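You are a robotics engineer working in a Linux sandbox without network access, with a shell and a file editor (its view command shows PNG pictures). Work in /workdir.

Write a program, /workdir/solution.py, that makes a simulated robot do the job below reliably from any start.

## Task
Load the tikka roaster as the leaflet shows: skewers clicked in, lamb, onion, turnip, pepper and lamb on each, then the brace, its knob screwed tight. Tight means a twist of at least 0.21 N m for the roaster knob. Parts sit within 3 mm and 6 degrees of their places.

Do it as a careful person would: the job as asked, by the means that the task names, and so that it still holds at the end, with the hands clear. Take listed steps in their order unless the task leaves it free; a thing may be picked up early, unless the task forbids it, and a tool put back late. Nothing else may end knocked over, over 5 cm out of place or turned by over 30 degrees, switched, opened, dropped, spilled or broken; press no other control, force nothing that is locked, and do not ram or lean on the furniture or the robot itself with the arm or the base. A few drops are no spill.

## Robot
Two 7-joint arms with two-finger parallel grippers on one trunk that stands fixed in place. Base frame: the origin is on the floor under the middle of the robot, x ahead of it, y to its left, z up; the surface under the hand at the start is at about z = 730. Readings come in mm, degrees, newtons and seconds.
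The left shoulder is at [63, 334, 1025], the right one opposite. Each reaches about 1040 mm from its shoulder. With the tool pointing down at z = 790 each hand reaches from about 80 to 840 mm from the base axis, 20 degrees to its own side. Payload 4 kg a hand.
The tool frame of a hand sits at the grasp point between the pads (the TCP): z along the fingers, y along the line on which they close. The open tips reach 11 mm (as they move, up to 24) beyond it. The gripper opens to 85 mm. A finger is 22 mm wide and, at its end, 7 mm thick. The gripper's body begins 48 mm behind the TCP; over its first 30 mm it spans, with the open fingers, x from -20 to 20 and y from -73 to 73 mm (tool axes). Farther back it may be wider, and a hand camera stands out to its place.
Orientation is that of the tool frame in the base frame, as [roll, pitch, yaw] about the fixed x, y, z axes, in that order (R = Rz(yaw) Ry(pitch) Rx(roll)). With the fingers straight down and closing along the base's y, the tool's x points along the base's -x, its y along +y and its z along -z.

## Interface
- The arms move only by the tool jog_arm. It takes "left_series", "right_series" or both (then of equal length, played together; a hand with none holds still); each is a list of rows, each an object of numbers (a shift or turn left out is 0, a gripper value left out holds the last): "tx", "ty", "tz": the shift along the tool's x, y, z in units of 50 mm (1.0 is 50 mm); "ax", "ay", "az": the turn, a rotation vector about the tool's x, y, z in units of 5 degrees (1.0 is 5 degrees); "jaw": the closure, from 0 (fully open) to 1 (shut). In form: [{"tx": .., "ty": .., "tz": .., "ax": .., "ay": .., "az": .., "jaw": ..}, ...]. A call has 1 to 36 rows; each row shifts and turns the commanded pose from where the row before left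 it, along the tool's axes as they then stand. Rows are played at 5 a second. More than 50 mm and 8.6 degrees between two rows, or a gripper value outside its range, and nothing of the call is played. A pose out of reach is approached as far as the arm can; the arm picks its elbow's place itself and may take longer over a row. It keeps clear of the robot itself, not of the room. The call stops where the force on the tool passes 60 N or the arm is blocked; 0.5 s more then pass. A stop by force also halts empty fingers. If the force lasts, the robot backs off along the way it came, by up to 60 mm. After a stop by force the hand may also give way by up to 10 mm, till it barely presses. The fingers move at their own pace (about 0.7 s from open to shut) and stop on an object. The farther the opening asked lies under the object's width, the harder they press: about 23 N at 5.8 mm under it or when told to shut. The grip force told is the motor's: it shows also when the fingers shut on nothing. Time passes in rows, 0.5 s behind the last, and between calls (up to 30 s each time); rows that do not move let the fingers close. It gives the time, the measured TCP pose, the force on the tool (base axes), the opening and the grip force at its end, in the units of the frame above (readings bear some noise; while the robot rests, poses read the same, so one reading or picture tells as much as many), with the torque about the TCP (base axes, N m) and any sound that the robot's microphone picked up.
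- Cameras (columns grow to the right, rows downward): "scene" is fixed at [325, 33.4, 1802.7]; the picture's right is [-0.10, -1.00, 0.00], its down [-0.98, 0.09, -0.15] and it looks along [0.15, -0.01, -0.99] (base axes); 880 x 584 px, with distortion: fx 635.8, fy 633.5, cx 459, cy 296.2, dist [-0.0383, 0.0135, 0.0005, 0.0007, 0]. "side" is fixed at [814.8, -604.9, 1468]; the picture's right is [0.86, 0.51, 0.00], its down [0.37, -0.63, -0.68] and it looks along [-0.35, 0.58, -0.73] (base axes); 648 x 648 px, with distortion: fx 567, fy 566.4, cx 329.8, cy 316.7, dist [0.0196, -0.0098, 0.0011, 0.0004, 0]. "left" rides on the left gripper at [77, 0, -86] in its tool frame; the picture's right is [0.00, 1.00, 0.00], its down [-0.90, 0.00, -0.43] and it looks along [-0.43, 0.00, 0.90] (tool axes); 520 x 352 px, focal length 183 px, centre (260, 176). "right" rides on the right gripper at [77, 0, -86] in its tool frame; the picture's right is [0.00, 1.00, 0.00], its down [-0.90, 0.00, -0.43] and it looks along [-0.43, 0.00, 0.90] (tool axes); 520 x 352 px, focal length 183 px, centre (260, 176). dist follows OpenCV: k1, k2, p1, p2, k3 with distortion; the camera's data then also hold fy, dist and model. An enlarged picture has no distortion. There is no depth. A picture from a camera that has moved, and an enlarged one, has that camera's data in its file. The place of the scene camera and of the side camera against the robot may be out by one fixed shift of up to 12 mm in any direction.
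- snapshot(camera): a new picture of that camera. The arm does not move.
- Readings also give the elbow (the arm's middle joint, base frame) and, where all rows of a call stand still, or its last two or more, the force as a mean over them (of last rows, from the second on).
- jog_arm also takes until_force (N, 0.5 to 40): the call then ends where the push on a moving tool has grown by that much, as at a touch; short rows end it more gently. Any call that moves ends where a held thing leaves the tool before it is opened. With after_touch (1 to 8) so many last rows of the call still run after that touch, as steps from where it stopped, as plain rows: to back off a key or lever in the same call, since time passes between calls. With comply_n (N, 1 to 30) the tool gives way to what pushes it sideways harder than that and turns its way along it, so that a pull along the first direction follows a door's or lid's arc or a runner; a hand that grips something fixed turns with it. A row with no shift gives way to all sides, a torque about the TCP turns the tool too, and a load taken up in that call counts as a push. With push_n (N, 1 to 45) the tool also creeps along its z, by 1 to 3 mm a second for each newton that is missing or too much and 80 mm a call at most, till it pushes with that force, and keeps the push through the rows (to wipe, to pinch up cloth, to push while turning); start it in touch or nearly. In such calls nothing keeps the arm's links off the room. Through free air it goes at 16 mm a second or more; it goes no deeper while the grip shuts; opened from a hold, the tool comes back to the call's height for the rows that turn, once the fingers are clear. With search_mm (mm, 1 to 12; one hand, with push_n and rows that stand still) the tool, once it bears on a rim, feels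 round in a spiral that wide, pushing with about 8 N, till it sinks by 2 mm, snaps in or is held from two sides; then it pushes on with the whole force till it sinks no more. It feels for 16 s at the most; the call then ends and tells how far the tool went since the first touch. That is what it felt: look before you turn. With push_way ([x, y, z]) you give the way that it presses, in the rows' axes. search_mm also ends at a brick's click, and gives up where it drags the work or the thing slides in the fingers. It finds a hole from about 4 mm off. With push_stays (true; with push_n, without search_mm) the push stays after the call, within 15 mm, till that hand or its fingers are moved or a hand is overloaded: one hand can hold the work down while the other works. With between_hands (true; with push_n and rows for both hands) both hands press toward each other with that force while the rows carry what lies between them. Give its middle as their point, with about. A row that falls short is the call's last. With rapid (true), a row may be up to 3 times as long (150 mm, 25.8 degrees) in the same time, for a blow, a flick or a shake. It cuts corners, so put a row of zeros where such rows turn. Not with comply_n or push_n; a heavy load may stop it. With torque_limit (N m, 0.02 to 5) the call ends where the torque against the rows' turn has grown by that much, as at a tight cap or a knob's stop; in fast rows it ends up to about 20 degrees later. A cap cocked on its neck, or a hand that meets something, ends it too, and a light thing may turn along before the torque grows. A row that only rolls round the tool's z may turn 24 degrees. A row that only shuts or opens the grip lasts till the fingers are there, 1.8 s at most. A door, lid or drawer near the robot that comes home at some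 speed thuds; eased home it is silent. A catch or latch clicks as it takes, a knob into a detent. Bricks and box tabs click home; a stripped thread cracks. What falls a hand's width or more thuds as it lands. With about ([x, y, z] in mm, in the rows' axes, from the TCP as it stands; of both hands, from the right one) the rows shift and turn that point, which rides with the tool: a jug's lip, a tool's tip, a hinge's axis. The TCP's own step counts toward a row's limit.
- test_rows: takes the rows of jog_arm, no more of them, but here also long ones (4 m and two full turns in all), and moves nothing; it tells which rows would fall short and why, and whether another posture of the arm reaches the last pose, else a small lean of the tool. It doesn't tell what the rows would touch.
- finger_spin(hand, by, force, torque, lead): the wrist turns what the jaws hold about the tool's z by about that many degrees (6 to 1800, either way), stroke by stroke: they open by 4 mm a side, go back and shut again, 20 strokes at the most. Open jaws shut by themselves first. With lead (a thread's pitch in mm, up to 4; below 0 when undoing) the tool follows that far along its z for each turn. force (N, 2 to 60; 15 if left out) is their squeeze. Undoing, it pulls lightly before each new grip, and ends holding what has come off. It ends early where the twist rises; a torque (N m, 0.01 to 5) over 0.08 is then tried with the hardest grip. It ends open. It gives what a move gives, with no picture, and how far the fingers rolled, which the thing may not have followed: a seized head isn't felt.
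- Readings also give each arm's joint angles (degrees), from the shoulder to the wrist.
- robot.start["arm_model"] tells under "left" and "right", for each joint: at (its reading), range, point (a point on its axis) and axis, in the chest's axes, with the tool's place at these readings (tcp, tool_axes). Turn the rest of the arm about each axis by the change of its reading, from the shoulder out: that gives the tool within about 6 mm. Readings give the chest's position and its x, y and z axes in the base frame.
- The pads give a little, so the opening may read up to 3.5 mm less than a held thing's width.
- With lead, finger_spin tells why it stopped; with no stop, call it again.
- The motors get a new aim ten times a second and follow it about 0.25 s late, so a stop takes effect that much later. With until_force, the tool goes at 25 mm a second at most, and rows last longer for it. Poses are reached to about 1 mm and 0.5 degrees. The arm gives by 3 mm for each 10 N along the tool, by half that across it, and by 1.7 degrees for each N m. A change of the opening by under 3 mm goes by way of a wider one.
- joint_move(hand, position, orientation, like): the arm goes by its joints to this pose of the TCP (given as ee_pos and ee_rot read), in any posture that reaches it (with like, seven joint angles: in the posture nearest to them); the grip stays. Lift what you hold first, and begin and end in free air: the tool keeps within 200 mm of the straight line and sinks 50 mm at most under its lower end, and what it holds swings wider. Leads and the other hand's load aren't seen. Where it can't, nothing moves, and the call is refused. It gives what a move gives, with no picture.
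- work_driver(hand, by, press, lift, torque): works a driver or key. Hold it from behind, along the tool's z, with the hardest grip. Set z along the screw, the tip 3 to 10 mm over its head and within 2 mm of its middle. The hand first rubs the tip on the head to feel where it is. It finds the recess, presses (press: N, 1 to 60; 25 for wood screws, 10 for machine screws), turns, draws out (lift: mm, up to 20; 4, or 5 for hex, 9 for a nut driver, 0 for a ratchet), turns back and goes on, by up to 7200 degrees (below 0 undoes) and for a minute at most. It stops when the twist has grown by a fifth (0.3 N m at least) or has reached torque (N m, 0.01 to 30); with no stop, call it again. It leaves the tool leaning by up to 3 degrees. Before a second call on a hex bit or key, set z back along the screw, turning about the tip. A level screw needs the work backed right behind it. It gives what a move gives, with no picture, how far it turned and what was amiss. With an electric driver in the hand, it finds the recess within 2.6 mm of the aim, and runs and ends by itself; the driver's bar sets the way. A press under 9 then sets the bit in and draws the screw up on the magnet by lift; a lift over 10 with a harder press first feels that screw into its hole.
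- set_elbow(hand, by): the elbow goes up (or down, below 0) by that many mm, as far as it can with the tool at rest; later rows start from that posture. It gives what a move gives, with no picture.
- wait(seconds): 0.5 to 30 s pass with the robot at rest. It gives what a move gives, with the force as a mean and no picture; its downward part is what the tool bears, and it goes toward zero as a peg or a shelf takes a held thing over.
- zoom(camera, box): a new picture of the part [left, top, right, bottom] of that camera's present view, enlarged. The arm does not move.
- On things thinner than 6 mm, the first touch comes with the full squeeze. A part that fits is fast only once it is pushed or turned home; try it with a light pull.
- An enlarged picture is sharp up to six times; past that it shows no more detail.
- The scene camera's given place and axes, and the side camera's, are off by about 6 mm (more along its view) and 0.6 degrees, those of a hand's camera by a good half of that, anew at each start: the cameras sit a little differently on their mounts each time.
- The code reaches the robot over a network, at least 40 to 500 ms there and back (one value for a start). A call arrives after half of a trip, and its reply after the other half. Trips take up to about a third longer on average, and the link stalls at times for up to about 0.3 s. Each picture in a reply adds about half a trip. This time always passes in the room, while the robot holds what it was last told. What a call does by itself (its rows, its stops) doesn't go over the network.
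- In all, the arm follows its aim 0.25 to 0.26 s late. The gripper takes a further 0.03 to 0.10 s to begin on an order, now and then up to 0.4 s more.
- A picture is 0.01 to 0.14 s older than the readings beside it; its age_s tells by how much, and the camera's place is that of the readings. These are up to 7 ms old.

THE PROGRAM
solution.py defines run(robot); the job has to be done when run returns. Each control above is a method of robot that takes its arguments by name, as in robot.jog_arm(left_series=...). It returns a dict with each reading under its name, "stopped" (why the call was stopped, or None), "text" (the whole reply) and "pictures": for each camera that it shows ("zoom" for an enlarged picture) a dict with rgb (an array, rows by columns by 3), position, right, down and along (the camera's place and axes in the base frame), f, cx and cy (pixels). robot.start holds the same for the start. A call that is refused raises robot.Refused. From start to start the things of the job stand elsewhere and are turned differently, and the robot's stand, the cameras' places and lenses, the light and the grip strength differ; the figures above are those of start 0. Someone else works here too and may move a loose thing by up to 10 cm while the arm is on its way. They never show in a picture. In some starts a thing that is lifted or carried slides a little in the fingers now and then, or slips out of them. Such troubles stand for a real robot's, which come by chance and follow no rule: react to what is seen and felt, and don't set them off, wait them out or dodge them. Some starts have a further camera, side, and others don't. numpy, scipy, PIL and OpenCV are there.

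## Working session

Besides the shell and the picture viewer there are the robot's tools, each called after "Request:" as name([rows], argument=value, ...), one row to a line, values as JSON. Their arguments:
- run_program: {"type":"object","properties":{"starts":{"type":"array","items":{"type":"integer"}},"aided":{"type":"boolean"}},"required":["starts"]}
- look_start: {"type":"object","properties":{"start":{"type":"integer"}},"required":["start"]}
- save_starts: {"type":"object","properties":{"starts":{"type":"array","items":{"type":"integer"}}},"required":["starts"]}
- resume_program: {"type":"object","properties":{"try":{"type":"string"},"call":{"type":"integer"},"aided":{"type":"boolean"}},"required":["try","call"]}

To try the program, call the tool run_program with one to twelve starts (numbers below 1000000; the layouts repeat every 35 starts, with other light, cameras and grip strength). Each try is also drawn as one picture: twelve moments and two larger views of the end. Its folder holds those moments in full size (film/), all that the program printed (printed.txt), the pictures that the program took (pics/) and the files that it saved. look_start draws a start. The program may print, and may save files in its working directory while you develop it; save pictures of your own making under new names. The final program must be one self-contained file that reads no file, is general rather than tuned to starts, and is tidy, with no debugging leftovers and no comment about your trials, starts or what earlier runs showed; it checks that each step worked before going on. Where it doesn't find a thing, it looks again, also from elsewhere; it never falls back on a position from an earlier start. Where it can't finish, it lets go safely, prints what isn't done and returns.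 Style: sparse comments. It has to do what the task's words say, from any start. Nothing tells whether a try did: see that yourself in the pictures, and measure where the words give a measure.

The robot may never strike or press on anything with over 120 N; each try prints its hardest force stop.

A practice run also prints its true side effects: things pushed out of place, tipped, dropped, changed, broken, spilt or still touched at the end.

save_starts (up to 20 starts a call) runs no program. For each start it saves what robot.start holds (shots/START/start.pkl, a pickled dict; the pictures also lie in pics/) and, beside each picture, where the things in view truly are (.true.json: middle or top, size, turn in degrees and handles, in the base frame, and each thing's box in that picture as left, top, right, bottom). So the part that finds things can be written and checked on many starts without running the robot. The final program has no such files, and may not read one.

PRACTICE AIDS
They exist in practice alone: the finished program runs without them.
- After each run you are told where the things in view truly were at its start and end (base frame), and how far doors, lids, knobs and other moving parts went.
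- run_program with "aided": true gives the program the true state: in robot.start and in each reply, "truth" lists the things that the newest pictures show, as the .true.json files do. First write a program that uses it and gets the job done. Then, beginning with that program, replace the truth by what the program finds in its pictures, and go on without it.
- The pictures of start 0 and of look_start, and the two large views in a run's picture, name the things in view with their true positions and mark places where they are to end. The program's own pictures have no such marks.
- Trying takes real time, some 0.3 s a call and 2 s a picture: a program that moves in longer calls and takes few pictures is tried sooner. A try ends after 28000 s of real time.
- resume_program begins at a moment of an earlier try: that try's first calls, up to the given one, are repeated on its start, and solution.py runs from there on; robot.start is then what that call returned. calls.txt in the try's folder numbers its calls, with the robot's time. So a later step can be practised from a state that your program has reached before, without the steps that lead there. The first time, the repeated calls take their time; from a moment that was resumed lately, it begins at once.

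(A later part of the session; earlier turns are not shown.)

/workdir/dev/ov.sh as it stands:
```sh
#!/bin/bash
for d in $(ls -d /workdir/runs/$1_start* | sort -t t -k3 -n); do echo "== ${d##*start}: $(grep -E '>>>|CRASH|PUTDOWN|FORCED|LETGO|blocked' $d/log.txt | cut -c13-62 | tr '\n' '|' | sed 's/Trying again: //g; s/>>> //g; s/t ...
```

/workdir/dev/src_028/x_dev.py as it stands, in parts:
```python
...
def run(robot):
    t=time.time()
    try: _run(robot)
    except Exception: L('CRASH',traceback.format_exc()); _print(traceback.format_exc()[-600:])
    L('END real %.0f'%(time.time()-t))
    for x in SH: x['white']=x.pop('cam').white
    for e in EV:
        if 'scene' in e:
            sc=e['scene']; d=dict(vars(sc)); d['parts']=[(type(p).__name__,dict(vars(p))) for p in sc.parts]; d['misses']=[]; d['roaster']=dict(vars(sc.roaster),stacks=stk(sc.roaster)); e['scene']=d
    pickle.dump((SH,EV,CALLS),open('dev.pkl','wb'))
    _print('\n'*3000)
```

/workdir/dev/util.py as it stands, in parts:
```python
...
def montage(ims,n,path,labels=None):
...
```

Request:
run_program(starts=[38,43,47,51,52,53,55,56,59,61,63,65], aided=true)

```text
start 38: the program ran to its end; ended at 1548 s after 810 calls; force stops 0; side effects: none; picture: runs/028_start38/film.png
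truly, at the start (base frame, mm): roaster base middle [557.0, 74.0, 815.0], turned -93.0 degrees; pierced lamb piece middle [580.0, 357.0, 752.0], turned -140.0 degrees; pierced lamb piece middle [675.0, 434.0, 743.0], turned 80.0 degrees; pierced lamb piece middle [340.0, 348.0, 743.0], turned 127.0 degrees; pierced onion piece middle [654.0, -103.0, 747.0], turned -26.0 degrees; pierced onion piece middle [643.0, -172.0, 747.0], turned 153.0 degrees; pierced onion piece middle [536.0, -267.0, 744.0], turned 177.0 degrees; pierced turnip piece middle [364.0, -202.0, 740.0], turned -57.0 degrees; pierced turnip piece middle [343.0, -87.0, 740.0], turned 81.0 degrees; pierced turnip piece middle [700.0, 129.0, 740.0], turned -78.0 degrees; pierced pepper piece middle [349.0, 80.0, 737.0], turned 176.0 degrees; pierced pepper piece middle [505.0, -154.0, 746.0], turned -88.0 degrees; pierced pepper piece middle [413.0, -14.0, 737.0], turned -10.0 degrees; pierced lamb piece middle [407.0, 243.0, 743.0], turned 64.0 degrees; pierced lamb piece middle [646.0, 310.0, 743.0], turned -169.0 degrees; pierced lamb piece middle [402.0, 182.0, 743.0], turned 170.0 degrees
truly, at the end (base frame, mm): roaster base middle [557.0, 74.0, 815.0], turned -93.0 degrees; pierced lamb piece middle [583.0, 25.0, 777.0], turned -136.0 degrees; pierced lamb piece middle [501.0, 78.0, 777.0], turned 23.0 degrees; pierced lamb piece middle [588.0, 120.0, 855.0], turned 26.0 degrees; pierced onion piece middle [589.0, 121.0, 798.0], turned 28.0 degrees; pierced onion piece middle [583.0, 23.0, 798.0], turned -138.0 degrees; pierced onion piece middle [500.0, 76.0, 798.0], turned -78.0 degrees; pierced turnip piece middle [588.0, 120.0, 816.0], turned -90.0 degrees; pierced turnip piece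 middle [501.0, 78.0, 816.0], turned 120.0 degrees; pierced turnip piece middle [582.0, 23.0, 816.0], turned -91.0 degrees; pierced pepper piece middle [501.0, 76.0, 834.0], turned -64.0 degrees; pierced pepper piece middle [584.0, 24.0, 834.0], turned -83.0 degrees; pierced pepper piece middle [588.0, 120.0, 834.0], turned 10.0 degrees; pierced lamb piece middle [501.0, 78.0, 855.0], turned 26.0 degrees; pierced lamb piece middle [587.0, 121.0, 777.0], turned -168.0 degrees; pierced lamb piece middle [583.0, 25.0, 855.0], turned -166.0 degrees

start 43: the program crashed; ended at 1765 s after 1070 calls; force stops 0; side effects: none; picture: runs/028_start43/film.png
truly, at the start (base frame, mm): roaster base middle [570.0, 88.0, 815.0], turned -89.0 degrees; pierced lamb piece middle [653.0, 244.0, 743.0], turned 61.0 degrees; pierced lamb piece middle [494.0, 430.0, 752.0], turned -58.0 degrees; pierced lamb piece middle [496.0, 307.0, 752.0], turned 154.0 degrees; pierced onion piece middle [845.0, -267.0, 738.0], turned -19.0 degrees; pierced onion piece middle [626.0, -222.0, 747.0], turned -106.0 degrees; pierced onion piece middle [508.0, -106.0, 747.0], turned 174.0 degrees; pierced turnip piece middle [748.0, -273.0, 740.0], turned 85.0 degrees; pierced turnip piece middle [707.0, 44.0, 740.0], turned 20.0 degrees; pierced turnip piece middle [528.0, -263.0, 749.0], turned -86.0 degrees; pierced pepper piece middle [410.0, -67.0, 737.0], turned 99.0 degrees; pierced pepper piece middle [429.0, 9.0, 737.0], turned -50.0 degrees; pierced pepper piece middle [416.0, -145.0, 737.0], turned 170.0 degrees; pierced lamb piece middle [409.0, 175.0, 743.0], turned -117.0 degrees; pierced lamb piece middle [707.0, 433.0, 743.0], turned 165.0 degrees; pierced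 lamb piece middle [333.0, 185.0, 743.0], turned 160.0 degrees
truly, at the end (base frame, mm): roaster base middle [570.0, 88.0, 815.0], turned -89.0 degrees; pierced lamb piece middle [598.0, 40.0, 855.0], turned 21.0 degrees; pierced lamb piece middle [598.0, 136.0, 777.0], turned -134.0 degrees; pierced lamb piece middle [514.0, 87.0, 777.0], turned 104.0 degrees; pierced onion piece middle [599.0, 41.0, 798.0], turned 17.0 degrees; pierced onion piece middle [515.0, 88.0, 798.0], turned -104.0 degrees; pierced onion piece middle [598.0, 137.0, 798.0], turned 167.0 degrees; pierced turnip piece middle [597.0, 40.0, 816.0], turned 152.0 degrees; pierced turnip piece middle [515.0, 88.0, 816.0], turned 61.0 degrees; pierced turnip piece middle [597.0, 137.0, 816.0], turned -101.0 degrees; pierced pepper piece middle [596.0, 137.0, 834.0], turned 73.0 degrees; pierced pepper piece middle [514.0, 87.0, 834.0], turned -118.0 degrees; pierced pepper piece middle [598.0, 40.0, 834.0], turned 166.0 degrees; pierced lamb piece middle [513.0, 87.0, 855.0], turned -77.0 degrees; pierced lamb piece middle [598.0, 41.0, 777.0], turned 136.0 degrees; pierced lamb piece middle [597.0, 138.0, 855.0], turned -120.0 degrees
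Trying again: the knob left the fingers.
Trying again: there is no safe grip on the knob.
Trying again: there is no safe grip on the knob.
Trying again: a finger met something beside the knob.
Trying again: there is no safe grip on the knob.
Trying again: the knob isn't where it was seen.
Trying again: a finger met something beside the knob.
The roaster is loaded and its knob is tight.
Traceback (most recent call last):
  File "solution.py", line 2448, in run
    pickle.dump((SH,EV,CALLS),open('dev.pkl','wb'))
    ~~~~~~~~~~~^^^^^^^^^^^^^^^^^^^^^^^^^^^^^^^^^^^^
_pickle.PicklingError: Can't pickle <class '<run_path>.Shot'>: import of module '<run_path>' failed

start 47: the program ran to its end; ended at 1500 s after 737 calls; force stops 0; side effects: none; picture: runs/028_start47/film.png
truly, at the start (base frame, mm): roaster base middle [585.0, 92.0, 815.0], turned -94.0 degrees; pierced lamb piece middle [438.0, 250.0, 747.0], turned -108.0 degrees; pierced lamb piece middle [541.0, 432.0, 743.0], turned -42.0 degrees; pierced lamb piece middle [699.0, 452.0, 743.0], turned 118.0 degrees; pierced onion piece middle [535.0, -305.0, 738.0], turned 179.0 degrees; pierced onion piece middle [782.0, -257.0, 738.0], turned -148.0 degrees; pierced onion piece middle [727.0, 65.0, 738.0], turned 138.0 degrees; pierced turnip piece middle [552.0, -120.0, 749.0], turned -16.0 degrees; pierced turnip piece middle [403.0, -288.0, 740.0], turned -122.0 degrees; pierced turnip piece middle [492.0, -236.0, 749.0], turned 104.0 degrees; pierced pepper piece middle [387.0, -195.0, 737.0], turned -169.0 degrees; pierced pepper piece middle [362.0, 41.0, 737.0], turned -2.0 degrees; pierced pepper piece middle [442.0, 28.0, 737.0], turned -135.0 degrees; pierced lamb piece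 middle [411.0, 144.0, 743.0], turned -21.0 degrees; pierced lamb piece middle [348.0, 355.0, 743.0], turned 114.0 degrees; pierced lamb piece middle [649.0, 393.0, 743.0], turned -89.0 degrees
truly, at the end (base frame, mm): roaster base middle [585.0, 92.0, 815.0], turned -94.0 degrees; pierced lamb piece middle [609.0, 40.0, 777.0], turned -152.0 degrees; pierced lamb piece middle [617.0, 137.0, 855.0], turned -150.0 degrees; pierced lamb piece middle [530.0, 96.0, 777.0], turned 50.0 degrees; pierced onion piece middle [529.0, 95.0, 798.0], turned 161.0 degrees; pierced onion piece middle [609.0, 41.0, 798.0], turned -108.0 degrees; pierced onion piece middle [617.0, 138.0, 798.0], turned 165.0 degrees; pierced turnip piece middle [529.0, 96.0, 816.0], turned -19.0 degrees; pierced turnip piece middle [609.0, 40.0, 816.0], turned -166.0 degrees; pierced turnip piece middle [616.0, 139.0, 816.0], turned 75.0 degrees; pierced pepper piece middle [609.0, 41.0, 834.0], turned 100.0 degrees; pierced pepper piece middle [616.0, 137.0, 834.0], turned -108.0 degrees; pierced pepper piece middle [529.0, 96.0, 834.0], turned 162.0 degrees; pierced lamb piece middle [610.0, 42.0, 855.0], turned -31.0 degrees; pierced lamb piece middle [529.0, 95.0, 855.0], turned 41.0 degrees; pierced lamb piece middle [616.0, 137.0, 777.0], turned 114.0 degrees

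start 51: the program ran to its end; ended at 1457 s after 830 calls; force stops 0; side effects: none; picture: runs/028_start51/film.png
truly, at the start (base frame, mm): roaster base middle [587.0, 73.0, 815.0], turned -95.0 degrees; pierced lamb piece middle [639.0, 226.0, 743.0], turned 0.0 degrees; pierced lamb piece middle [348.0, 276.0, 743.0], turned 1.0 degrees; pierced lamb piece middle [336.0, 97.0, 743.0], turned 1.0 degrees; pierced onion piece middle [352.0, -286.0, 738.0], turned -105.0 degrees; pierced onion piece middle [525.0, -163.0, 747.0], turned 79.0 degrees; pierced onion piece middle [395.0, 151.0, 738.0], turned 153.0 degrees; pierced turnip piece middle [500.0, -297.0, 740.0], turned -57.0 degrees; pierced turnip piece middle [731.0, 61.0, 740.0], turned -68.0 degrees; pierced turnip piece middle [566.0, -234.0, 749.0], turned 178.0 degrees; pierced pepper piece middle [297.0, -70.0, 737.0], turned -176.0 degrees; pierced pepper piece middle [397.0, 36.0, 737.0], turned -166.0 degrees; pierced pepper piece middle [497.0, -87.0, 746.0], turned -11.0 degrees; pierced lamb piece middle [615.0, 327.0, 752.0], turned -79.0 degrees; pierced lamb piece middle [479.0, 293.0, 752.0], turned -137.0 degrees; pierced lamb piece middle [553.0, 450.0, 743.0], turned -53.0 degrees
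truly, at the end (base frame, mm): roaster base middle [587.0, 73.0, 815.0], turned -96.0 degrees; pierced lamb piece middle [619.0, 119.0, 777.0], turned -45.0 degrees; pierced lamb piece middle [618.0, 118.0, 855.0], turned -49.0 degrees; pierced lamb piece middle [531.0, 78.0, 855.0], turned -1.0 degrees; pierced onion piece middle [609.0, 21.0, 798.0], turned -171.0 degrees; pierced onion piece middle [530.0, 79.0, 798.0], turned 70.0 degrees; pierced onion piece middle [620.0, 119.0, 798.0], turned 132.0 degrees; pierced turnip piece middle [620.0, 118.0, 816.0], turned -22.0 degrees; pierced turnip piece middle [532.0, 78.0, 816.0], turned -66.0 degrees; pierced turnip piece middle [609.0, 23.0, 816.0], turned 172.0 degrees; pierced pepper piece middle [610.0, 21.0, 834.0], turned 166.0 degrees; pierced pepper piece middle [531.0, 79.0, 834.0], turned -170.0 degrees; pierced pepper piece middle [620.0, 118.0, 834.0], turned 24.0 degrees; pierced lamb piece middle [609.0, 23.0, 855.0], turned -121.0 degrees; pierced lamb piece middle [611.0, 21.0, 777.0], turned -111.0 degrees; pierced lamb piece middle [532.0, 80.0, 777.0], turned -152.0 degrees

start 52: the program crashed; ended at 1846 s after 1108 calls; force stops 0; side effects: none; picture: runs/028_start52/film.png
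truly, at the start (base frame, mm): roaster base middle [573.0, 73.0, 815.0], turned -90.0 degrees; pierced lamb piece middle [368.0, 395.0, 743.0], turned -51.0 degrees; pierced lamb piece middle [323.0, 191.0, 743.0], turned -159.0 degrees; pierced lamb piece middle [512.0, 460.0, 743.0], turned -149.0 degrees; pierced onion piece middle [725.0, 4.0, 738.0], turned -170.0 degrees; pierced onion piece middle [486.0, -179.0, 747.0], turned -62.0 degrees; pierced onion piece middle [399.0, -28.0, 738.0], turned 137.0 degrees; pierced turnip piece middle [660.0, -157.0, 749.0], turned 47.0 degrees; pierced turnip piece middle [826.0, -294.0, 740.0], turned -34.0 degrees; pierced turnip piece middle [573.0, -289.0, 740.0], turned 71.0 degrees; pierced pepper piece middle [479.0, -301.0, 737.0], turned -123.0 degrees; pierced pepper piece middle [315.0, -140.0, 737.0], turned 21.0 degrees; pierced pepper piece middle [373.0, 57.0, 737.0], turned 109.0 degrees; pierced lamb piece middle [629.0, 435.0, 743.0], turned 155.0 degrees; pierced lamb piece middle [415.0, 141.0, 743.0], turned 102.0 degrees; pierced lamb piece middle [562.0, 259.0, 752.0], turned -93.0 degrees
truly, at the end (base frame, mm): roaster base middle [573.0, 73.0, 815.0], turned -90.0 degrees; pierced lamb piece middle [601.0, 23.0, 777.0], turned -133.0 degrees; pierced lamb piece middle [600.0, 23.0, 855.0], turned 164.0 degrees; pierced lamb piece middle [602.0, 120.0, 777.0], turned 70.0 degrees; pierced onion piece middle [601.0, 120.0, 798.0], turned -148.0 degrees; pierced onion piece middle [518.0, 72.0, 798.0], turned 15.0 degrees; pierced onion piece middle [601.0, 23.0, 798.0], turned -135.0 degrees; pierced turnip piece middle [602.0, 122.0, 816.0], turned 80.0 degrees; pierced turnip piece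 middle [602.0, 24.0, 816.0], turned 15.0 degrees; pierced turnip piece middle [518.0, 73.0, 816.0], turned 75.0 degrees; pierced pepper piece middle [601.0, 23.0, 834.0], turned -167.0 degrees; pierced pepper piece middle [517.0, 72.0, 834.0], turned -104.0 degrees; pierced pepper piece middle [601.0, 122.0, 834.0], turned 74.0 degrees; pierced lamb piece middle [517.0, 72.0, 777.0], turned 104.0 degrees; pierced lamb piece middle [518.0, 72.0, 855.0], turned 61.0 degrees; pierced lamb piece middle [602.0, 121.0, 855.0], turned -106.0 degrees
Trying again: the knob left the fingers.
Trying again: the fingers missed the knob.
Trying again: a finger met something beside the knob.
Trying again: there is no safe grip on the knob.
Trying again: there is no safe grip on the knob.
Trying again: a finger met something beside the knob.
Trying again: there is no safe grip on the knob.
Trying again: there is no safe grip on the knob.
Trying again: the way the knob lies is unclear.
Stopped: the next knob couldn't be fitted.
Not done: knob
Traceback (most recent call last):
  File "solution.py", line 2448, in run
    pickle.dump((SH,EV,CALLS),open('dev.pkl','wb'))
    ~~~~~~~~~~~^^^^^^^^^^^^^^^^^^^^^^^^^^^^^^^^^^^^
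_pickle.PicklingError: Can't pickle <class '<run_path>.Shot'>: import of module '<run_path>' failed

start 53: the program ran to its end; ended at 1263 s after 690 calls; force stops 0; side effects: none; picture: runs/028_start53/film.png
truly, at the start (base frame, mm): roaster base middle [584.0, 81.0, 815.0], turned 90.0 degrees; pierced lamb piece middle [735.0, 187.0, 743.0], turned -139.0 degrees; pierced lamb piece middle [382.0, 340.0, 743.0], turned 133.0 degrees; pierced lamb piece middle [707.0, 403.0, 743.0], turned 66.0 degrees; pierced onion piece middle [513.0, -245.0, 747.0], turned -145.0 degrees; pierced onion piece middle [338.0, 13.0, 738.0], turned 126.0 degrees; pierced onion piece middle [737.0, -50.0, 738.0], turned 164.0 degrees; pierced turnip piece middle [639.0, -128.0, 749.0], turned -144.0 degrees; pierced turnip piece middle [584.0, -247.0, 749.0], turned -104.0 degrees; pierced turnip piece middle [371.0, 79.0, 740.0], turned 149.0 degrees; pierced pepper piece middle [421.0, -10.0, 737.0], turned 24.0 degrees; pierced pepper piece middle [368.0, -146.0, 737.0], turned -92.0 degrees; pierced pepper piece middle [741.0, 84.0, 737.0], turned -118.0 degrees; pierced lamb piece middle [550.0, 362.0, 752.0], turned -9.0 degrees; pierced lamb piece middle [395.0, 196.0, 743.0], turned -164.0 degrees; pierced lamb piece middle [636.0, 325.0, 752.0], turned -68.0 degrees
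truly, at the end (base frame, mm): roaster base middle [584.0, 81.0, 815.0], turned 89.0 degrees; pierced lamb piece middle [640.0, 80.0, 777.0], turned -151.0 degrees; pierced lamb piece middle [556.0, 130.0, 777.0], turned 14.0 degrees; pierced lamb piece middle [557.0, 33.0, 777.0], turned 15.0 degrees; pierced onion piece middle [556.0, 34.0, 798.0], turned -76.0 degrees; pierced onion piece middle [641.0, 81.0, 798.0], turned 129.0 degrees; pierced onion piece middle [557.0, 130.0, 798.0], turned -166.0 degrees; pierced turnip piece middle [557.0, 129.0, 816.0], turned -74.0 degrees; pierced turnip piece middle [557.0, 33.0, 816.0], turned -89.0 degrees; pierced turnip piece middle [641.0, 81.0, 816.0], turned 92.0 degrees; pierced pepper piece middle [557.0, 33.0, 834.0], turned 88.0 degrees; pierced pepper piece middle [558.0, 130.0, 834.0], turned -32.0 degrees; pierced pepper piece middle [640.0, 81.0, 834.0], turned -112.0 degrees; pierced lamb piece middle [640.0, 80.0, 855.0], turned -57.0 degrees; pierced lamb piece middle [556.0, 33.0, 855.0], turned 152.0 degrees; pierced lamb piece middle [556.0, 131.0, 855.0], turned -103.0 degrees

start 55: the program crashed; ended at 2233 s after 1216 calls; force stops 0; side effects: none; picture: runs/028_start55/film.png
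truly, at the start (base frame, mm): roaster base middle [590.0, 83.0, 815.0], turned -91.0 degrees; pierced lamb piece middle [634.0, 354.0, 743.0], turned -161.0 degrees; pierced lamb piece middle [577.0, 455.0, 743.0], turned -177.0 degrees; pierced lamb piece middle [600.0, 254.0, 752.0], turned 142.0 degrees; pierced onion piece middle [830.0, -254.0, 738.0], turned -119.0 degrees; pierced onion piece middle [491.0, -271.0, 747.0], turned -20.0 degrees; pierced onion piece middle [449.0, -123.0, 745.0], turned 85.0 degrees; pierced turnip piece middle [620.0, -280.0, 749.0], turned 163.0 degrees; pierced turnip piece middle [560.0, -202.0, 749.0], turned 160.0 degrees; pierced turnip piece middle [721.0, -267.0, 740.0], turned 8.0 degrees; pierced pepper piece middle [314.0, 48.0, 737.0], turned -138.0 degrees; pierced pepper piece middle [375.0, -121.0, 737.0], turned -151.0 degrees; pierced pepper piece middle [406.0, -3.0, 737.0], turned -103.0 degrees; pierced lamb piece middle [399.0, 67.0, 743.0], turned 42.0 degrees; pierced lamb piece middle [347.0, 207.0, 743.0], turned 144.0 degrees; pierced lamb piece middle [566.0, 360.0, 752.0], turned 64.0 degrees
truly, at the end (base frame, mm): roaster base middle [590.0, 83.0, 815.0], turned -91.0 degrees; pierced lamb piece middle [534.0, 84.0, 855.0], turned 143.0 degrees; pierced lamb piece middle [534.0, 83.0, 777.0], turned 104.0 degrees; pierced lamb piece middle [619.0, 130.0, 855.0], turned 163.0 degrees; pierced onion piece middle [617.0, 34.0, 798.0], turned -74.0 degrees; pierced onion piece middle [535.0, 84.0, 798.0], turned -17.0 degrees; pierced onion piece middle [619.0, 131.0, 798.0], turned 164.0 degrees; pierced turnip piece middle [618.0, 130.0, 816.0], turned 164.0 degrees; pierced turnip piece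 middle [535.0, 85.0, 816.0], turned 163.0 degrees; pierced turnip piece middle [617.0, 34.0, 816.0], turned 61.0 degrees; pierced pepper piece middle [620.0, 132.0, 834.0], turned 162.0 degrees; pierced pepper piece middle [535.0, 85.0, 834.0], turned 163.0 degrees; pierced pepper piece middle [617.0, 34.0, 834.0], turned 175.0 degrees; pierced lamb piece middle [617.0, 35.0, 777.0], turned 1.0 degrees; pierced lamb piece middle [616.0, 34.0, 855.0], turned -179.0 degrees; pierced lamb piece middle [619.0, 130.0, 777.0], turned -76.0 degrees
Trying again: the knob left the fingers.
Trying again: the fingers missed the knob.
Trying again: there is no safe grip on the knob.
Trying again: the knob isn't where it was seen.
Trying again: the knob isn't where it was seen.
Trying again: the knob isn't where it was seen.
Trying again: the knob isn't where it was seen.
Trying again: the knob isn't where it was seen.
Stopped: no knob was found.
Not done: knob
Traceback (most recent call last):
  File "solution.py", line 2448, in run
    pickle.dump((SH,EV,CALLS),open('dev.pkl','wb'))
    ~~~~~~~~~~~^^^^^^^^^^^^^^^^^^^^^^^^^^^^^^^^^^^^
_pickle.PicklingError: Can't pickle <class '<run_path>.Shot'>: import of module '<run_path>' failed

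start 56: the program ran to its end; ended at 1316 s after 698 calls; force stops 0; side effects: none; picture: runs/028_start56/film.png
truly, at the start (base frame, mm): roaster base middle [561.0, 73.0, 815.0], turned -91.0 degrees; pierced lamb piece middle [612.0, 242.0, 752.0], turned -167.0 degrees; pierced lamb piece middle [715.0, 410.0, 743.0], turned -39.0 degrees; pierced lamb piece middle [814.0, 360.0, 743.0], turned -59.0 degrees; pierced onion piece middle [711.0, 2.0, 738.0], turned 144.0 degrees; pierced onion piece middle [610.0, -189.0, 747.0], turned -12.0 degrees; pierced onion piece middle [543.0, -303.0, 738.0], turned 10.0 degrees; pierced turnip piece middle [620.0, -92.0, 749.0], turned -131.0 degrees; pierced turnip piece middle [339.0, -64.0, 740.0], turned -66.0 degrees; pierced turnip piece middle [385.0, 50.0, 740.0], turned -136.0 degrees; pierced pepper piece middle [402.0, -66.0, 737.0], turned -77.0 degrees; pierced pepper piece middle [403.0, 125.0, 737.0], turned 17.0 degrees; pierced pepper piece middle [497.0, -87.0, 746.0], turned -11.0 degrees; pierced lamb piece middle [426.0, -8.0, 743.0], turned 82.0 degrees; pierced lamb piece middle [362.0, 239.0, 743.0], turned 135.0 degrees; pierced lamb piece middle [485.0, 436.0, 743.0], turned 4.0 degrees
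truly, at the end (base frame, mm): roaster base middle [561.0, 73.0, 815.0], turned -91.0 degrees; pierced lamb piece middle [505.0, 74.0, 855.0], turned -164.0 degrees; pierced lamb piece middle [504.0, 73.0, 777.0], turned -62.0 degrees; pierced lamb piece middle [589.0, 24.0, 777.0], turned -47.0 degrees; pierced onion piece middle [590.0, 122.0, 798.0], turned 166.0 degrees; pierced onion piece middle [505.0, 74.0, 798.0], turned -16.0 degrees; pierced onion piece middle [589.0, 24.0, 798.0], turned 14.0 degrees; pierced turnip piece middle [505.0, 73.0, 816.0], turned -105.0 degrees; pierced turnip piece middle [590.0, 123.0, 816.0], turned 177.0 degrees; pierced turnip piece middle [589.0, 25.0, 816.0], turned -168.0 degrees; pierced pepper piece middle [588.0, 24.0, 834.0], turned -106.0 degrees; pierced pepper piece middle [505.0, 74.0, 834.0], turned -19.0 degrees; pierced pepper piece middle [590.0, 121.0, 834.0], turned -19.0 degrees; pierced lamb piece middle [590.0, 122.0, 855.0], turned 105.0 degrees; pierced lamb piece middle [589.0, 24.0, 855.0], turned -176.0 degrees; pierced lamb piece middle [589.0, 120.0, 777.0], turned -41.0 degrees

start 59: the program ran to its end; ended at 1434 s after 819 calls; force stops 0; side effects: none; picture: runs/028_start59/film.png
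truly, at the start (base frame, mm): roaster base middle [571.0, 72.0, 815.0], turned -85.0 degrees; pierced lamb piece middle [502.0, 236.0, 752.0], turned -24.0 degrees; pierced lamb piece middle [611.0, 355.0, 752.0], turned 36.0 degrees; pierced lamb piece middle [371.0, 124.0, 743.0], turned 57.0 degrees; pierced onion piece middle [535.0, -235.0, 747.0], turned 98.0 degrees; pierced onion piece middle [594.0, -162.0, 747.0], turned -178.0 degrees; pierced onion piece middle [627.0, -72.0, 747.0], turned 180.0 degrees; pierced turnip piece middle [654.0, -275.0, 740.0], turned -89.0 degrees; pierced turnip piece middle [386.0, -68.0, 740.0], turned 103.0 degrees; pierced turnip piece middle [740.0, 85.0, 740.0], turned -10.0 degrees; pierced pepper piece middle [561.0, -298.0, 737.0], turned -56.0 degrees; pierced pepper piece middle [399.0, -250.0, 737.0], turned 148.0 degrees; pierced pepper piece middle [375.0, 30.0, 737.0], turned -39.0 degrees; pierced lamb piece middle [598.0, 443.0, 743.0], turned 105.0 degrees; pierced lamb piece middle [301.0, 324.0, 743.0], turned -55.0 degrees; pierced lamb piece middle [383.0, 314.0, 743.0], turned 86.0 degrees
truly, at the end (base frame, mm): roaster base middle [571.0, 73.0, 815.0], turned -85.0 degrees; pierced lamb piece middle [516.0, 68.0, 855.0], turned -53.0 degrees; pierced lamb piece middle [596.0, 123.0, 777.0], turned -70.0 degrees; pierced lamb piece middle [604.0, 26.0, 777.0], turned 19.0 degrees; pierced onion piece middle [516.0, 68.0, 798.0], turned 79.0 degrees; pierced onion piece middle [595.0, 123.0, 798.0], turned -175.0 degrees; pierced onion piece middle [605.0, 27.0, 798.0], turned -174.0 degrees; pierced turnip piece middle [604.0, 25.0, 816.0], turned -86.0 degrees; pierced turnip piece middle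 [594.0, 123.0, 816.0], turned 81.0 degrees; pierced turnip piece middle [515.0, 67.0, 816.0], turned 3.0 degrees; pierced pepper piece middle [516.0, 69.0, 834.0], turned 5.0 degrees; pierced pepper piece middle [602.0, 26.0, 834.0], turned -118.0 degrees; pierced pepper piece middle [594.0, 123.0, 834.0], turned 36.0 degrees; pierced lamb piece middle [515.0, 68.0, 777.0], turned 16.0 degrees; pierced lamb piece middle [595.0, 122.0, 855.0], turned -144.0 degrees; pierced lamb piece middle [603.0, 27.0, 855.0], turned 48.0 degrees

start 61: the program ran to its end; ended at 1423 s after 679 calls; force stops 0; side effects: none; picture: runs/028_start61/film.png
truly, at the start (base frame, mm): roaster base middle [545.0, 83.0, 815.0], turned 84.0 degrees; pierced lamb piece middle [732.0, 444.0, 743.0], turned -56.0 degrees; pierced lamb piece middle [309.0, 172.0, 743.0], turned -73.0 degrees; pierced lamb piece middle [510.0, 243.0, 752.0], turned 168.0 degrees; pierced onion piece middle [378.0, -5.0, 738.0], turned -3.0 degrees; pierced onion piece middle [711.0, 110.0, 738.0], turned 87.0 degrees; pierced onion piece middle [389.0, -85.0, 738.0], turned -44.0 degrees; pierced turnip piece middle [880.0, -254.0, 740.0], turned -108.0 degrees; pierced turnip piece middle [385.0, 60.0, 740.0], turned 24.0 degrees; pierced turnip piece middle [705.0, -10.0, 740.0], turned 15.0 degrees; pierced pepper piece middle [497.0, -223.0, 746.0], turned 176.0 degrees; pierced pepper piece middle [555.0, -297.0, 737.0], turned 69.0 degrees; pierced pepper piece middle [408.0, -163.0, 737.0], turned -76.0 degrees; pierced lamb piece middle [573.0, 443.0, 743.0], turned -177.0 degrees; pierced lamb piece middle [577.0, 300.0, 752.0], turned 83.0 degrees; pierced lamb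 piece middle [331.0, 305.0, 743.0], turned -46.0 degrees
truly, at the end (base frame, mm): roaster base middle [545.0, 83.0, 815.0], turned 84.0 degrees; pierced lamb piece middle [520.0, 133.0, 777.0], turned -97.0 degrees; pierced lamb piece middle [521.0, 133.0, 855.0], turned -93.0 degrees; pierced lamb piece middle [511.0, 37.0, 855.0], turned 128.0 degrees; pierced onion piece middle [511.0, 38.0, 798.0], turned 27.0 degrees; pierced onion piece middle [600.0, 77.0, 798.0], turned 106.0 degrees; pierced onion piece middle [521.0, 134.0, 798.0], turned 10.0 degrees; pierced turnip piece middle [600.0, 76.0, 816.0], turned -55.0 degrees; pierced turnip piece middle [521.0, 134.0, 816.0], turned 10.0 degrees; pierced turnip piece middle [512.0, 38.0, 816.0], turned 27.0 degrees; pierced pepper piece middle [511.0, 38.0, 834.0], turned -100.0 degrees; pierced pepper piece middle [601.0, 77.0, 834.0], turned 99.0 degrees; pierced pepper piece middle [522.0, 134.0, 834.0], turned 9.0 degrees; pierced lamb piece middle [511.0, 37.0, 777.0], turned 116.0 degrees; pierced lamb piece middle [600.0, 78.0, 777.0], turned 9.0 degrees; pierced lamb piece middle [599.0, 76.0, 855.0], turned -156.0 degrees

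start 63: the program ran to its end; ended at 1362 s after 780 calls; force stops 0; side effects: none; picture: runs/028_start63/film.png
truly, at the start (base frame, mm): roaster base middle [569.0, 87.0, 815.0], turned -87.0 degrees; pierced lamb piece middle [577.0, 439.0, 743.0], turned -82.0 degrees; pierced lamb piece middle [393.0, 264.0, 743.0], turned 177.0 degrees; pierced lamb piece middle [588.0, 329.0, 752.0], turned 74.0 degrees; pierced onion piece middle [476.0, -269.0, 747.0], turned -1.0 degrees; pierced onion piece middle [406.0, -253.0, 744.0], turned -44.0 degrees; pierced onion piece middle [611.0, -129.0, 747.0], turned -11.0 degrees; pierced turnip piece middle [691.0, -278.0, 740.0], turned 31.0 degrees; pierced turnip piece middle [730.0, -48.0, 740.0], turned -101.0 degrees; pierced turnip piece middle [405.0, 101.0, 740.0], turned -110.0 degrees; pierced pepper piece middle [364.0, -11.0, 737.0], turned 57.0 degrees; pierced pepper piece middle [463.0, -174.0, 746.0], turned -97.0 degrees; pierced pepper piece middle [473.0, -107.0, 746.0], turned -20.0 degrees; pierced lamb piece middle [328.0, 331.0, 743.0], turned -69.0 degrees; pierced lamb piece middle [535.0, 233.0, 752.0], turned 68.0 degrees; pierced lamb piece middle [325.0, 252.0, 743.0], turned -46.0 degrees
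truly, at the end (base frame, mm): roaster base middle [604.0, 27.0, 815.0], turned -88.0 degrees; pierced lamb piece middle [633.0, -22.0, 777.0], turned -131.0 degrees; pierced lamb piece middle [631.0, 76.0, 855.0], turned 122.0 degrees; pierced lamb piece middle [634.0, -20.0, 855.0], turned 33.0 degrees; pierced onion piece middle [548.0, 25.0, 798.0], turned -13.0 degrees; pierced onion piece middle [634.0, -22.0, 798.0], turned -90.0 degrees; pierced onion piece middle [629.0, 76.0, 798.0], turned -12.0 degrees; pierced turnip piece middle [548.0, 26.0, 816.0], turned 93.0 degrees; pierced turnip piece middle [630.0, 76.0, 816.0], turned -102.0 degrees; pierced turnip piece middle [634.0, -21.0, 816.0], turned 180.0 degrees; pierced pepper piece middle [548.0, 25.0, 834.0], turned -15.0 degrees; pierced pepper piece middle [631.0, 75.0, 834.0], turned -119.0 degrees; pierced pepper piece middle [633.0, -22.0, 834.0], turned -30.0 degrees; pierced lamb piece middle [548.0, 26.0, 777.0], turned -162.0 degrees; pierced lamb piece middle [549.0, 26.0, 855.0], turned 109.0 degrees; pierced lamb piece middle [630.0, 76.0, 777.0], turned -136.0 degrees

start 65: the program ran to its end; ended at 1205 s after 680 calls; force stops 0; side effects: none; picture: runs/028_start65/film.png
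truly, at the start (base frame, mm): roaster base middle [570.0, 80.0, 815.0], turned -90.0 degrees; pierced lamb piece middle [488.0, 391.0, 752.0], turned -64.0 degrees; pierced lamb piece middle [551.0, 457.0, 743.0], turned -62.0 degrees; pierced lamb piece middle [395.0, 136.0, 743.0], turned 15.0 degrees; pierced onion piece middle [681.0, -290.0, 738.0], turned -44.0 degrees; pierced onion piece middle [565.0, -155.0, 747.0], turned 177.0 degrees; pierced onion piece middle [370.0, -43.0, 738.0], turned 178.0 degrees; pierced turnip piece middle [667.0, -154.0, 749.0], turned 36.0 degrees; pierced turnip piece middle [717.0, 19.0, 740.0], turned 26.0 degrees; pierced turnip piece middle [679.0, -56.0, 746.0], turned 133.0 degrees; pierced pepper piece middle [309.0, -230.0, 737.0], turned -117.0 degrees; pierced pepper piece middle [497.0, -155.0, 746.0], turned -88.0 degrees; pierced pepper piece middle [292.0, -93.0, 737.0], turned -142.0 degrees; pierced lamb piece middle [304.0, 136.0, 743.0], turned 92.0 degrees; pierced lamb piece middle [630.0, 367.0, 752.0], turned -78.0 degrees; pierced lamb piece middle [286.0, 235.0, 743.0], turned 99.0 degrees
truly, at the end (base frame, mm): roaster base middle [570.0, 80.0, 815.0], turned -90.0 degrees; pierced lamb piece middle [599.0, 32.0, 777.0], turned -138.0 degrees; pierced lamb piece middle [515.0, 81.0, 777.0], turned -162.0 degrees; pierced lamb piece middle [597.0, 32.0, 855.0], turned 91.0 degrees; pierced onion piece middle [598.0, 128.0, 798.0], turned -11.0 degrees; pierced onion piece middle [514.0, 81.0, 798.0], turned 166.0 degrees; pierced onion piece middle [598.0, 31.0, 798.0], turned 105.0 degrees; pierced turnip piece middle [599.0, 129.0, 816.0], turned 33.0 degrees; pierced turnip piece middle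 [599.0, 33.0, 816.0], turned 43.0 degrees; pierced turnip piece middle [515.0, 80.0, 816.0], turned -163.0 degrees; pierced pepper piece middle [598.0, 127.0, 834.0], turned -107.0 degrees; pierced pepper piece middle [599.0, 31.0, 834.0], turned -75.0 degrees; pierced pepper piece middle [515.0, 80.0, 834.0], turned -77.0 degrees; pierced lamb piece middle [514.0, 80.0, 855.0], turned -166.0 degrees; pierced lamb piece middle [598.0, 128.0, 777.0], turned -146.0 degrees; pierced lamb piece middle [598.0, 129.0, 855.0], turned 168.0 degrees
```

```bash
cd /workdir; sed -i "s/(type(p).__name__,dict(vars(p)))/(type(p).__name__,dict(vars(p),earlier=[]))/" src/x_dev.py; dev/ov.sh 028 330
```

```text
== 38: skewer lost|skewer lost|DROP knob [660.4 51.1 959.3]|knob lost|The roaster is loaded and its knob is tight.|
== 43: DROP knob [580.6 127.6 952.7]|knob lost|there is no safe grip on kno|there is no safe grip on kno|a finger met something beside th|there is no safe grip on kno|knob isn't where it was seen|a finger met something beside th|PUTDOWN knob|The roaster is loaded and its knob is tight.|
== 47: brace lost|brace doesn't show in its pl|DROP knob [583.6 92.3 925.3]|knob lost|The roaster is loaded and its knob is tight.|
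== 51: knob isn't where it was seen|DROP knob [634.7 440.3 959.4]|knob lost|PUTDOWN knob|The knob didn't go in|The knob didn't go in|The roaster is loaded and its knob is tight.|
== 52: DROP knob [558.4 101. 947.3]|knob lost|fingers missed knob.|a finger met something beside th|there is no safe grip on kno|there is no safe grip on kno|a finger met something beside th|there is no safe grip on kno|there is no safe grip on kno|way knob lies is unclear|PUTDOWN knob|Stopped: next knob couldn't be fitted.|Not done: k
== 53: The brace didn't go in|DROP knob [584.1 78.8 929. ]|knob lost|The roaster is loaded and its knob is tight.|
== 55: DROP knob [555.1 83.5 949.4]|knob lost|fingers missed knob.|there is no safe grip on kno|knob isn't where it was seen|knob isn't where it was seen|knob isn't where it was seen|knob isn't where it was seen|knob isn't where it was seen|Stopped: no knob was found.|Not done: knob|
== 56: DROP knob [680.6 -7.7 961.8]|knob lost|The roaster is loaded and its knob is tight.|
== 59: skewer lost|this skewer stood in a socket an|DROP knob [496.9 48.1 953.1]|knob lost|fingers missed knob.|The knob didn't go in|The roaster is loaded and its knob is tight.|
== 61: DROP knob [544. 82.8 926.7]|knob lost|The roaster is loaded and its knob is tight.|
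== 63: skewer lost|this skewer stood in a socket an|DROP knob [511.3 132.8 958. ]|knob lost|fingers missed knob.|The roaster is loaded and its knob is tight.|
== 65: The brace didn't go in|DROP knob [569.2 80.8 925.2]|knob lost|The roaster is loaded and its knob is tight.|
```

```bash
cd /workdir; for s in 52 55; do echo == $s; grep -A900 "FORCED DROP knob" runs/028_start$s/log.txt | grep -E "DROP|found|CHOOSE|picking|>>>|grasp|take" | cut -c1-140 | head -32; done
```

```text
== 52
1116.9  680 FORCED DROP knob [558.4 101.  947.3]
1118.1  681 >>> Trying again: the knob left the fingers.
1133.3  693   grasp knob w 49.9 F 0.1 force [0.6 0.  0.5]
1133.3  693 >>> Trying again: the fingers missed the knob.
1162.6  710   found Knob[515 113 744]0.3 Knob[521 139 751]0.6 pic 188 16s
1162.6  710 CHOOSE Knob [515.1 113.4 744.3] doubt 0.30 lean 0 left 1
1162.6  710   picking knob cost 15.82 l [513.7 118.7 760.8] h-75 t40 open 40 held [-6.4  0.  16.1] skew 0 RELAY 2.9s
1182.2  719   picking knob cost 14.74 l [513.7 118.1 760.8] h-75 t40 open 40 held [-6.4  0.  15.4] skew 0 RELAY 1.6s
1194.2  722   picking knob cost 14.78 l [513.7 118.  760.8] h-75 t40 open 40 held [-6.4  0.  15.6] skew 0 RELAY 2.2s
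1201.1  724 >>> Trying again: a finger met something beside the knob.
1231.5  749 CHOOSE Knob [515.  113.1 744.7] doubt 0.54 lean 0 left 1
1231.5  749   picking knob cost 18.03 l [513.7 118.  760.8] h-75 t40 open 40 held [-6.4  0.  15.6] skew 0 RELAY 2.2s
1231.5  749 >>> Trying again: there is no safe grip on the knob.
1231.5  749 CHOOSE Knob [520.8 139.5 750.7] doubt 0.56 lean 90 left 1
1231.5  749   picking knob cost 17.10 l [517.1 151.2 768.1] h141 t-38 open 49 held [ 2.1  0.  21.2] skew 0 RELAY 0.7s
1231.5  749 >>> Trying again: there is no safe grip on the knob.
1231.5  749 CHOOSE Knob [515.  113.1 744.7] doubt 0.79 lean 0 left 1
1231.5  749   picking knob cost 18.03 l [513.7 118.  760.8] h-75 t40 open 40 held [-6.4  0.  15.6] skew 0 RELAY 1.7s
1243.8  755   picking knob cost 17.72 l [513.7 118.  760.8] h-75 t40 open 40 held [-6.4  0.  15.7] skew 0 RELAY 1.5s
1256.6  758   picking knob cost 17.76 l [513.7 118.  760.8] h-75 t40 open 40 held [-6.4  0.  15.7] skew 0 RELAY 1.7s
1263.6  760 >>> Trying again: a finger met something beside the knob.
1348.2  822   found Knob[516 113 744]0.9 Knob[522 141 751]0.8 pic 236 15s
1348.2  822 CHOOSE Knob [522.4 140.7 750.7] doubt 0.81 lean 90 left 1
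1348.2  822   picking knob cost 20.98 l [519.  151.5 766.9] h141 t-38 open 40 held [ 2.1 -0.  19.6] skew 0 RELAY 0.5s
1348.2  822 >>> Trying again: there is no safe grip on the knob.
1454.1  902   found Knob[515 113 744]1.0 Knob[522 140 750]1.0 pic 276 16s
1454.1  902 CHOOSE Knob [515.3 113.3 744.4] doubt 0.99 lean 1 left 1
1454.1  902   picking knob cost 21.78 l [513.8 118.4 761. ] h-75 t39 open 40 held [-6.4 -0.  16.2] skew 0 RELAY 1.6s
1474.3  910   picking knob cost 21.22 l [513.8 118.1 760.9] h-75 t39 open 40 held [-6.4 -0.  15.8] skew 0 RELAY 2.9s
1489.1  913   picking knob cost 23.04 l [515.1 118.3 760.9] h-90 t40 open 40 held [-6.4  0.  15.8] skew 0 RELAY 2.0s
1489.1  913 >>> Trying again: there is no safe grip on the knob.
1552.2  962 CHOOSE Knob [515.1 114.4 747.6] doubt 1.44 lean 36 left 1
== 55
1231.8  653 FORCED DROP knob [555.1  83.5 949.4]
1233.3  654 >>> Trying again: the knob left the fingers.
1248.5  664   grasp knob w 49.9 F 0.1 force [0.4 1.2 0.7]
1248.5  664 >>> Trying again: the fingers missed the knob.
1281.9  681   found pic 176 17s
1343.2  717   found Knob[516 124 750]0.6 pic 192 15s
1343.2  717 CHOOSE Knob [515.9 123.8 750.1] doubt 0.57 lean 90 left 1
1343.2  717   picking knob cost 17.38 l [507.3 123.  768.7] h143 t-25 open 49 held [ 1.8  0.  20.4] skew 0 RELAY 0.8s
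1343.2  717 >>> Trying again: there is no safe grip on the knob.
1404.5  761 CHOOSE Knob [603.8   4.2 748. ] doubt 0.58 lean 38 left 1
1404.5  761   picking knob cost 11.70 r [611.6  -7.1 771. ] h37 t16 open 40 held [-4.8  0.  26.3] skew 0 RELAY 2.1s
1424.6  769 >>> Trying again: the knob isn't where it was seen.
1447.8  781   found pic 223 17s
1507.5  816   found Knob[519 128 751]0.8 pic 239 17s
1507.5  816 CHOOSE Knob [518.9 128.4 750.8] doubt 0.75 lean 95 left 1
1507.5  816   picking knob cost 17.96 l [509.1 128.7 768.6] h141 t-30 open 49 held [ 1.8  0.  20.3] skew -0 RELAY 0.5s
1532.9  826 >>> Trying again: the knob isn't where it was seen.
1560.1  838   found pic 246 13s
1627.4  876   found Knob[518 126 751]1.1 pic 262 20s
1627.4  876 CHOOSE Knob [517.6 126.  751.1] doubt 1.05 lean 90 left 1
1627.4  876   picking knob cost 19.24 l [511.  134.7 766.9] h161 t-38 open 40 held [ 2.1 -0.  19.2] skew 0 RELAY 2.1s
1651.1  884 >>> Trying again: the knob isn't where it was seen.
1680.7  896   found pic 269 19s
1714.4  919 CHOOSE Knob [608.3   2.5 753.2] doubt 0.84 lean 121 left 1
1714.4  919   picking knob cost 15.07 l [600.1   3.8 771.3] h-91 t-11 open 49 held [ 4.1  0.  19.5] skew 0 RELAY 1.2s
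1729.3  925 >>> Trying again: the knob isn't where it was seen.
1794.2  961   found pic 300 18s
1853.4  996   found pic 316 19s
1947.8 1054   found Knob[518 127 751]1.3 pic 344 19s
1947.8 1054 CHOOSE Knob [517.9 127.  750.8] doubt 1.27 lean 94 left 1
1947.8 1054   picking knob cost 21.08 l [509.6 137.8 767.6] h160 t-42 open 49 held [ 2.1 -0.  21.5] skew 0 RELAY 0.4s
1968.6 1062 >>> Trying again: the knob isn't where it was seen.
```

```bash
cd /workdir/dev; python - <<'E'
import cv2,glob,os,numpy as np
from util import montage
f=sorted([f for f in glob.glob('/workdir/runs/028_start55/pics/*.png') if '/000_' not in f],key=lambda f:int(os.path.basename(f).split('_')[0]))
ims=[]
for i in (176,177,178,179,193,194):
    im=cv2.imread(f[i])[...,::-1]; im=np.uint8(255*(im/255.)**0.55); im=cv2.resize(im,(520,352)); cv2.putText(im,str(i),(2,14),0,.5,(255,255,0)); ims.append(im)
montage(ims,3,'/workdir/v/a.png')
E
```

```text
(no output)
```

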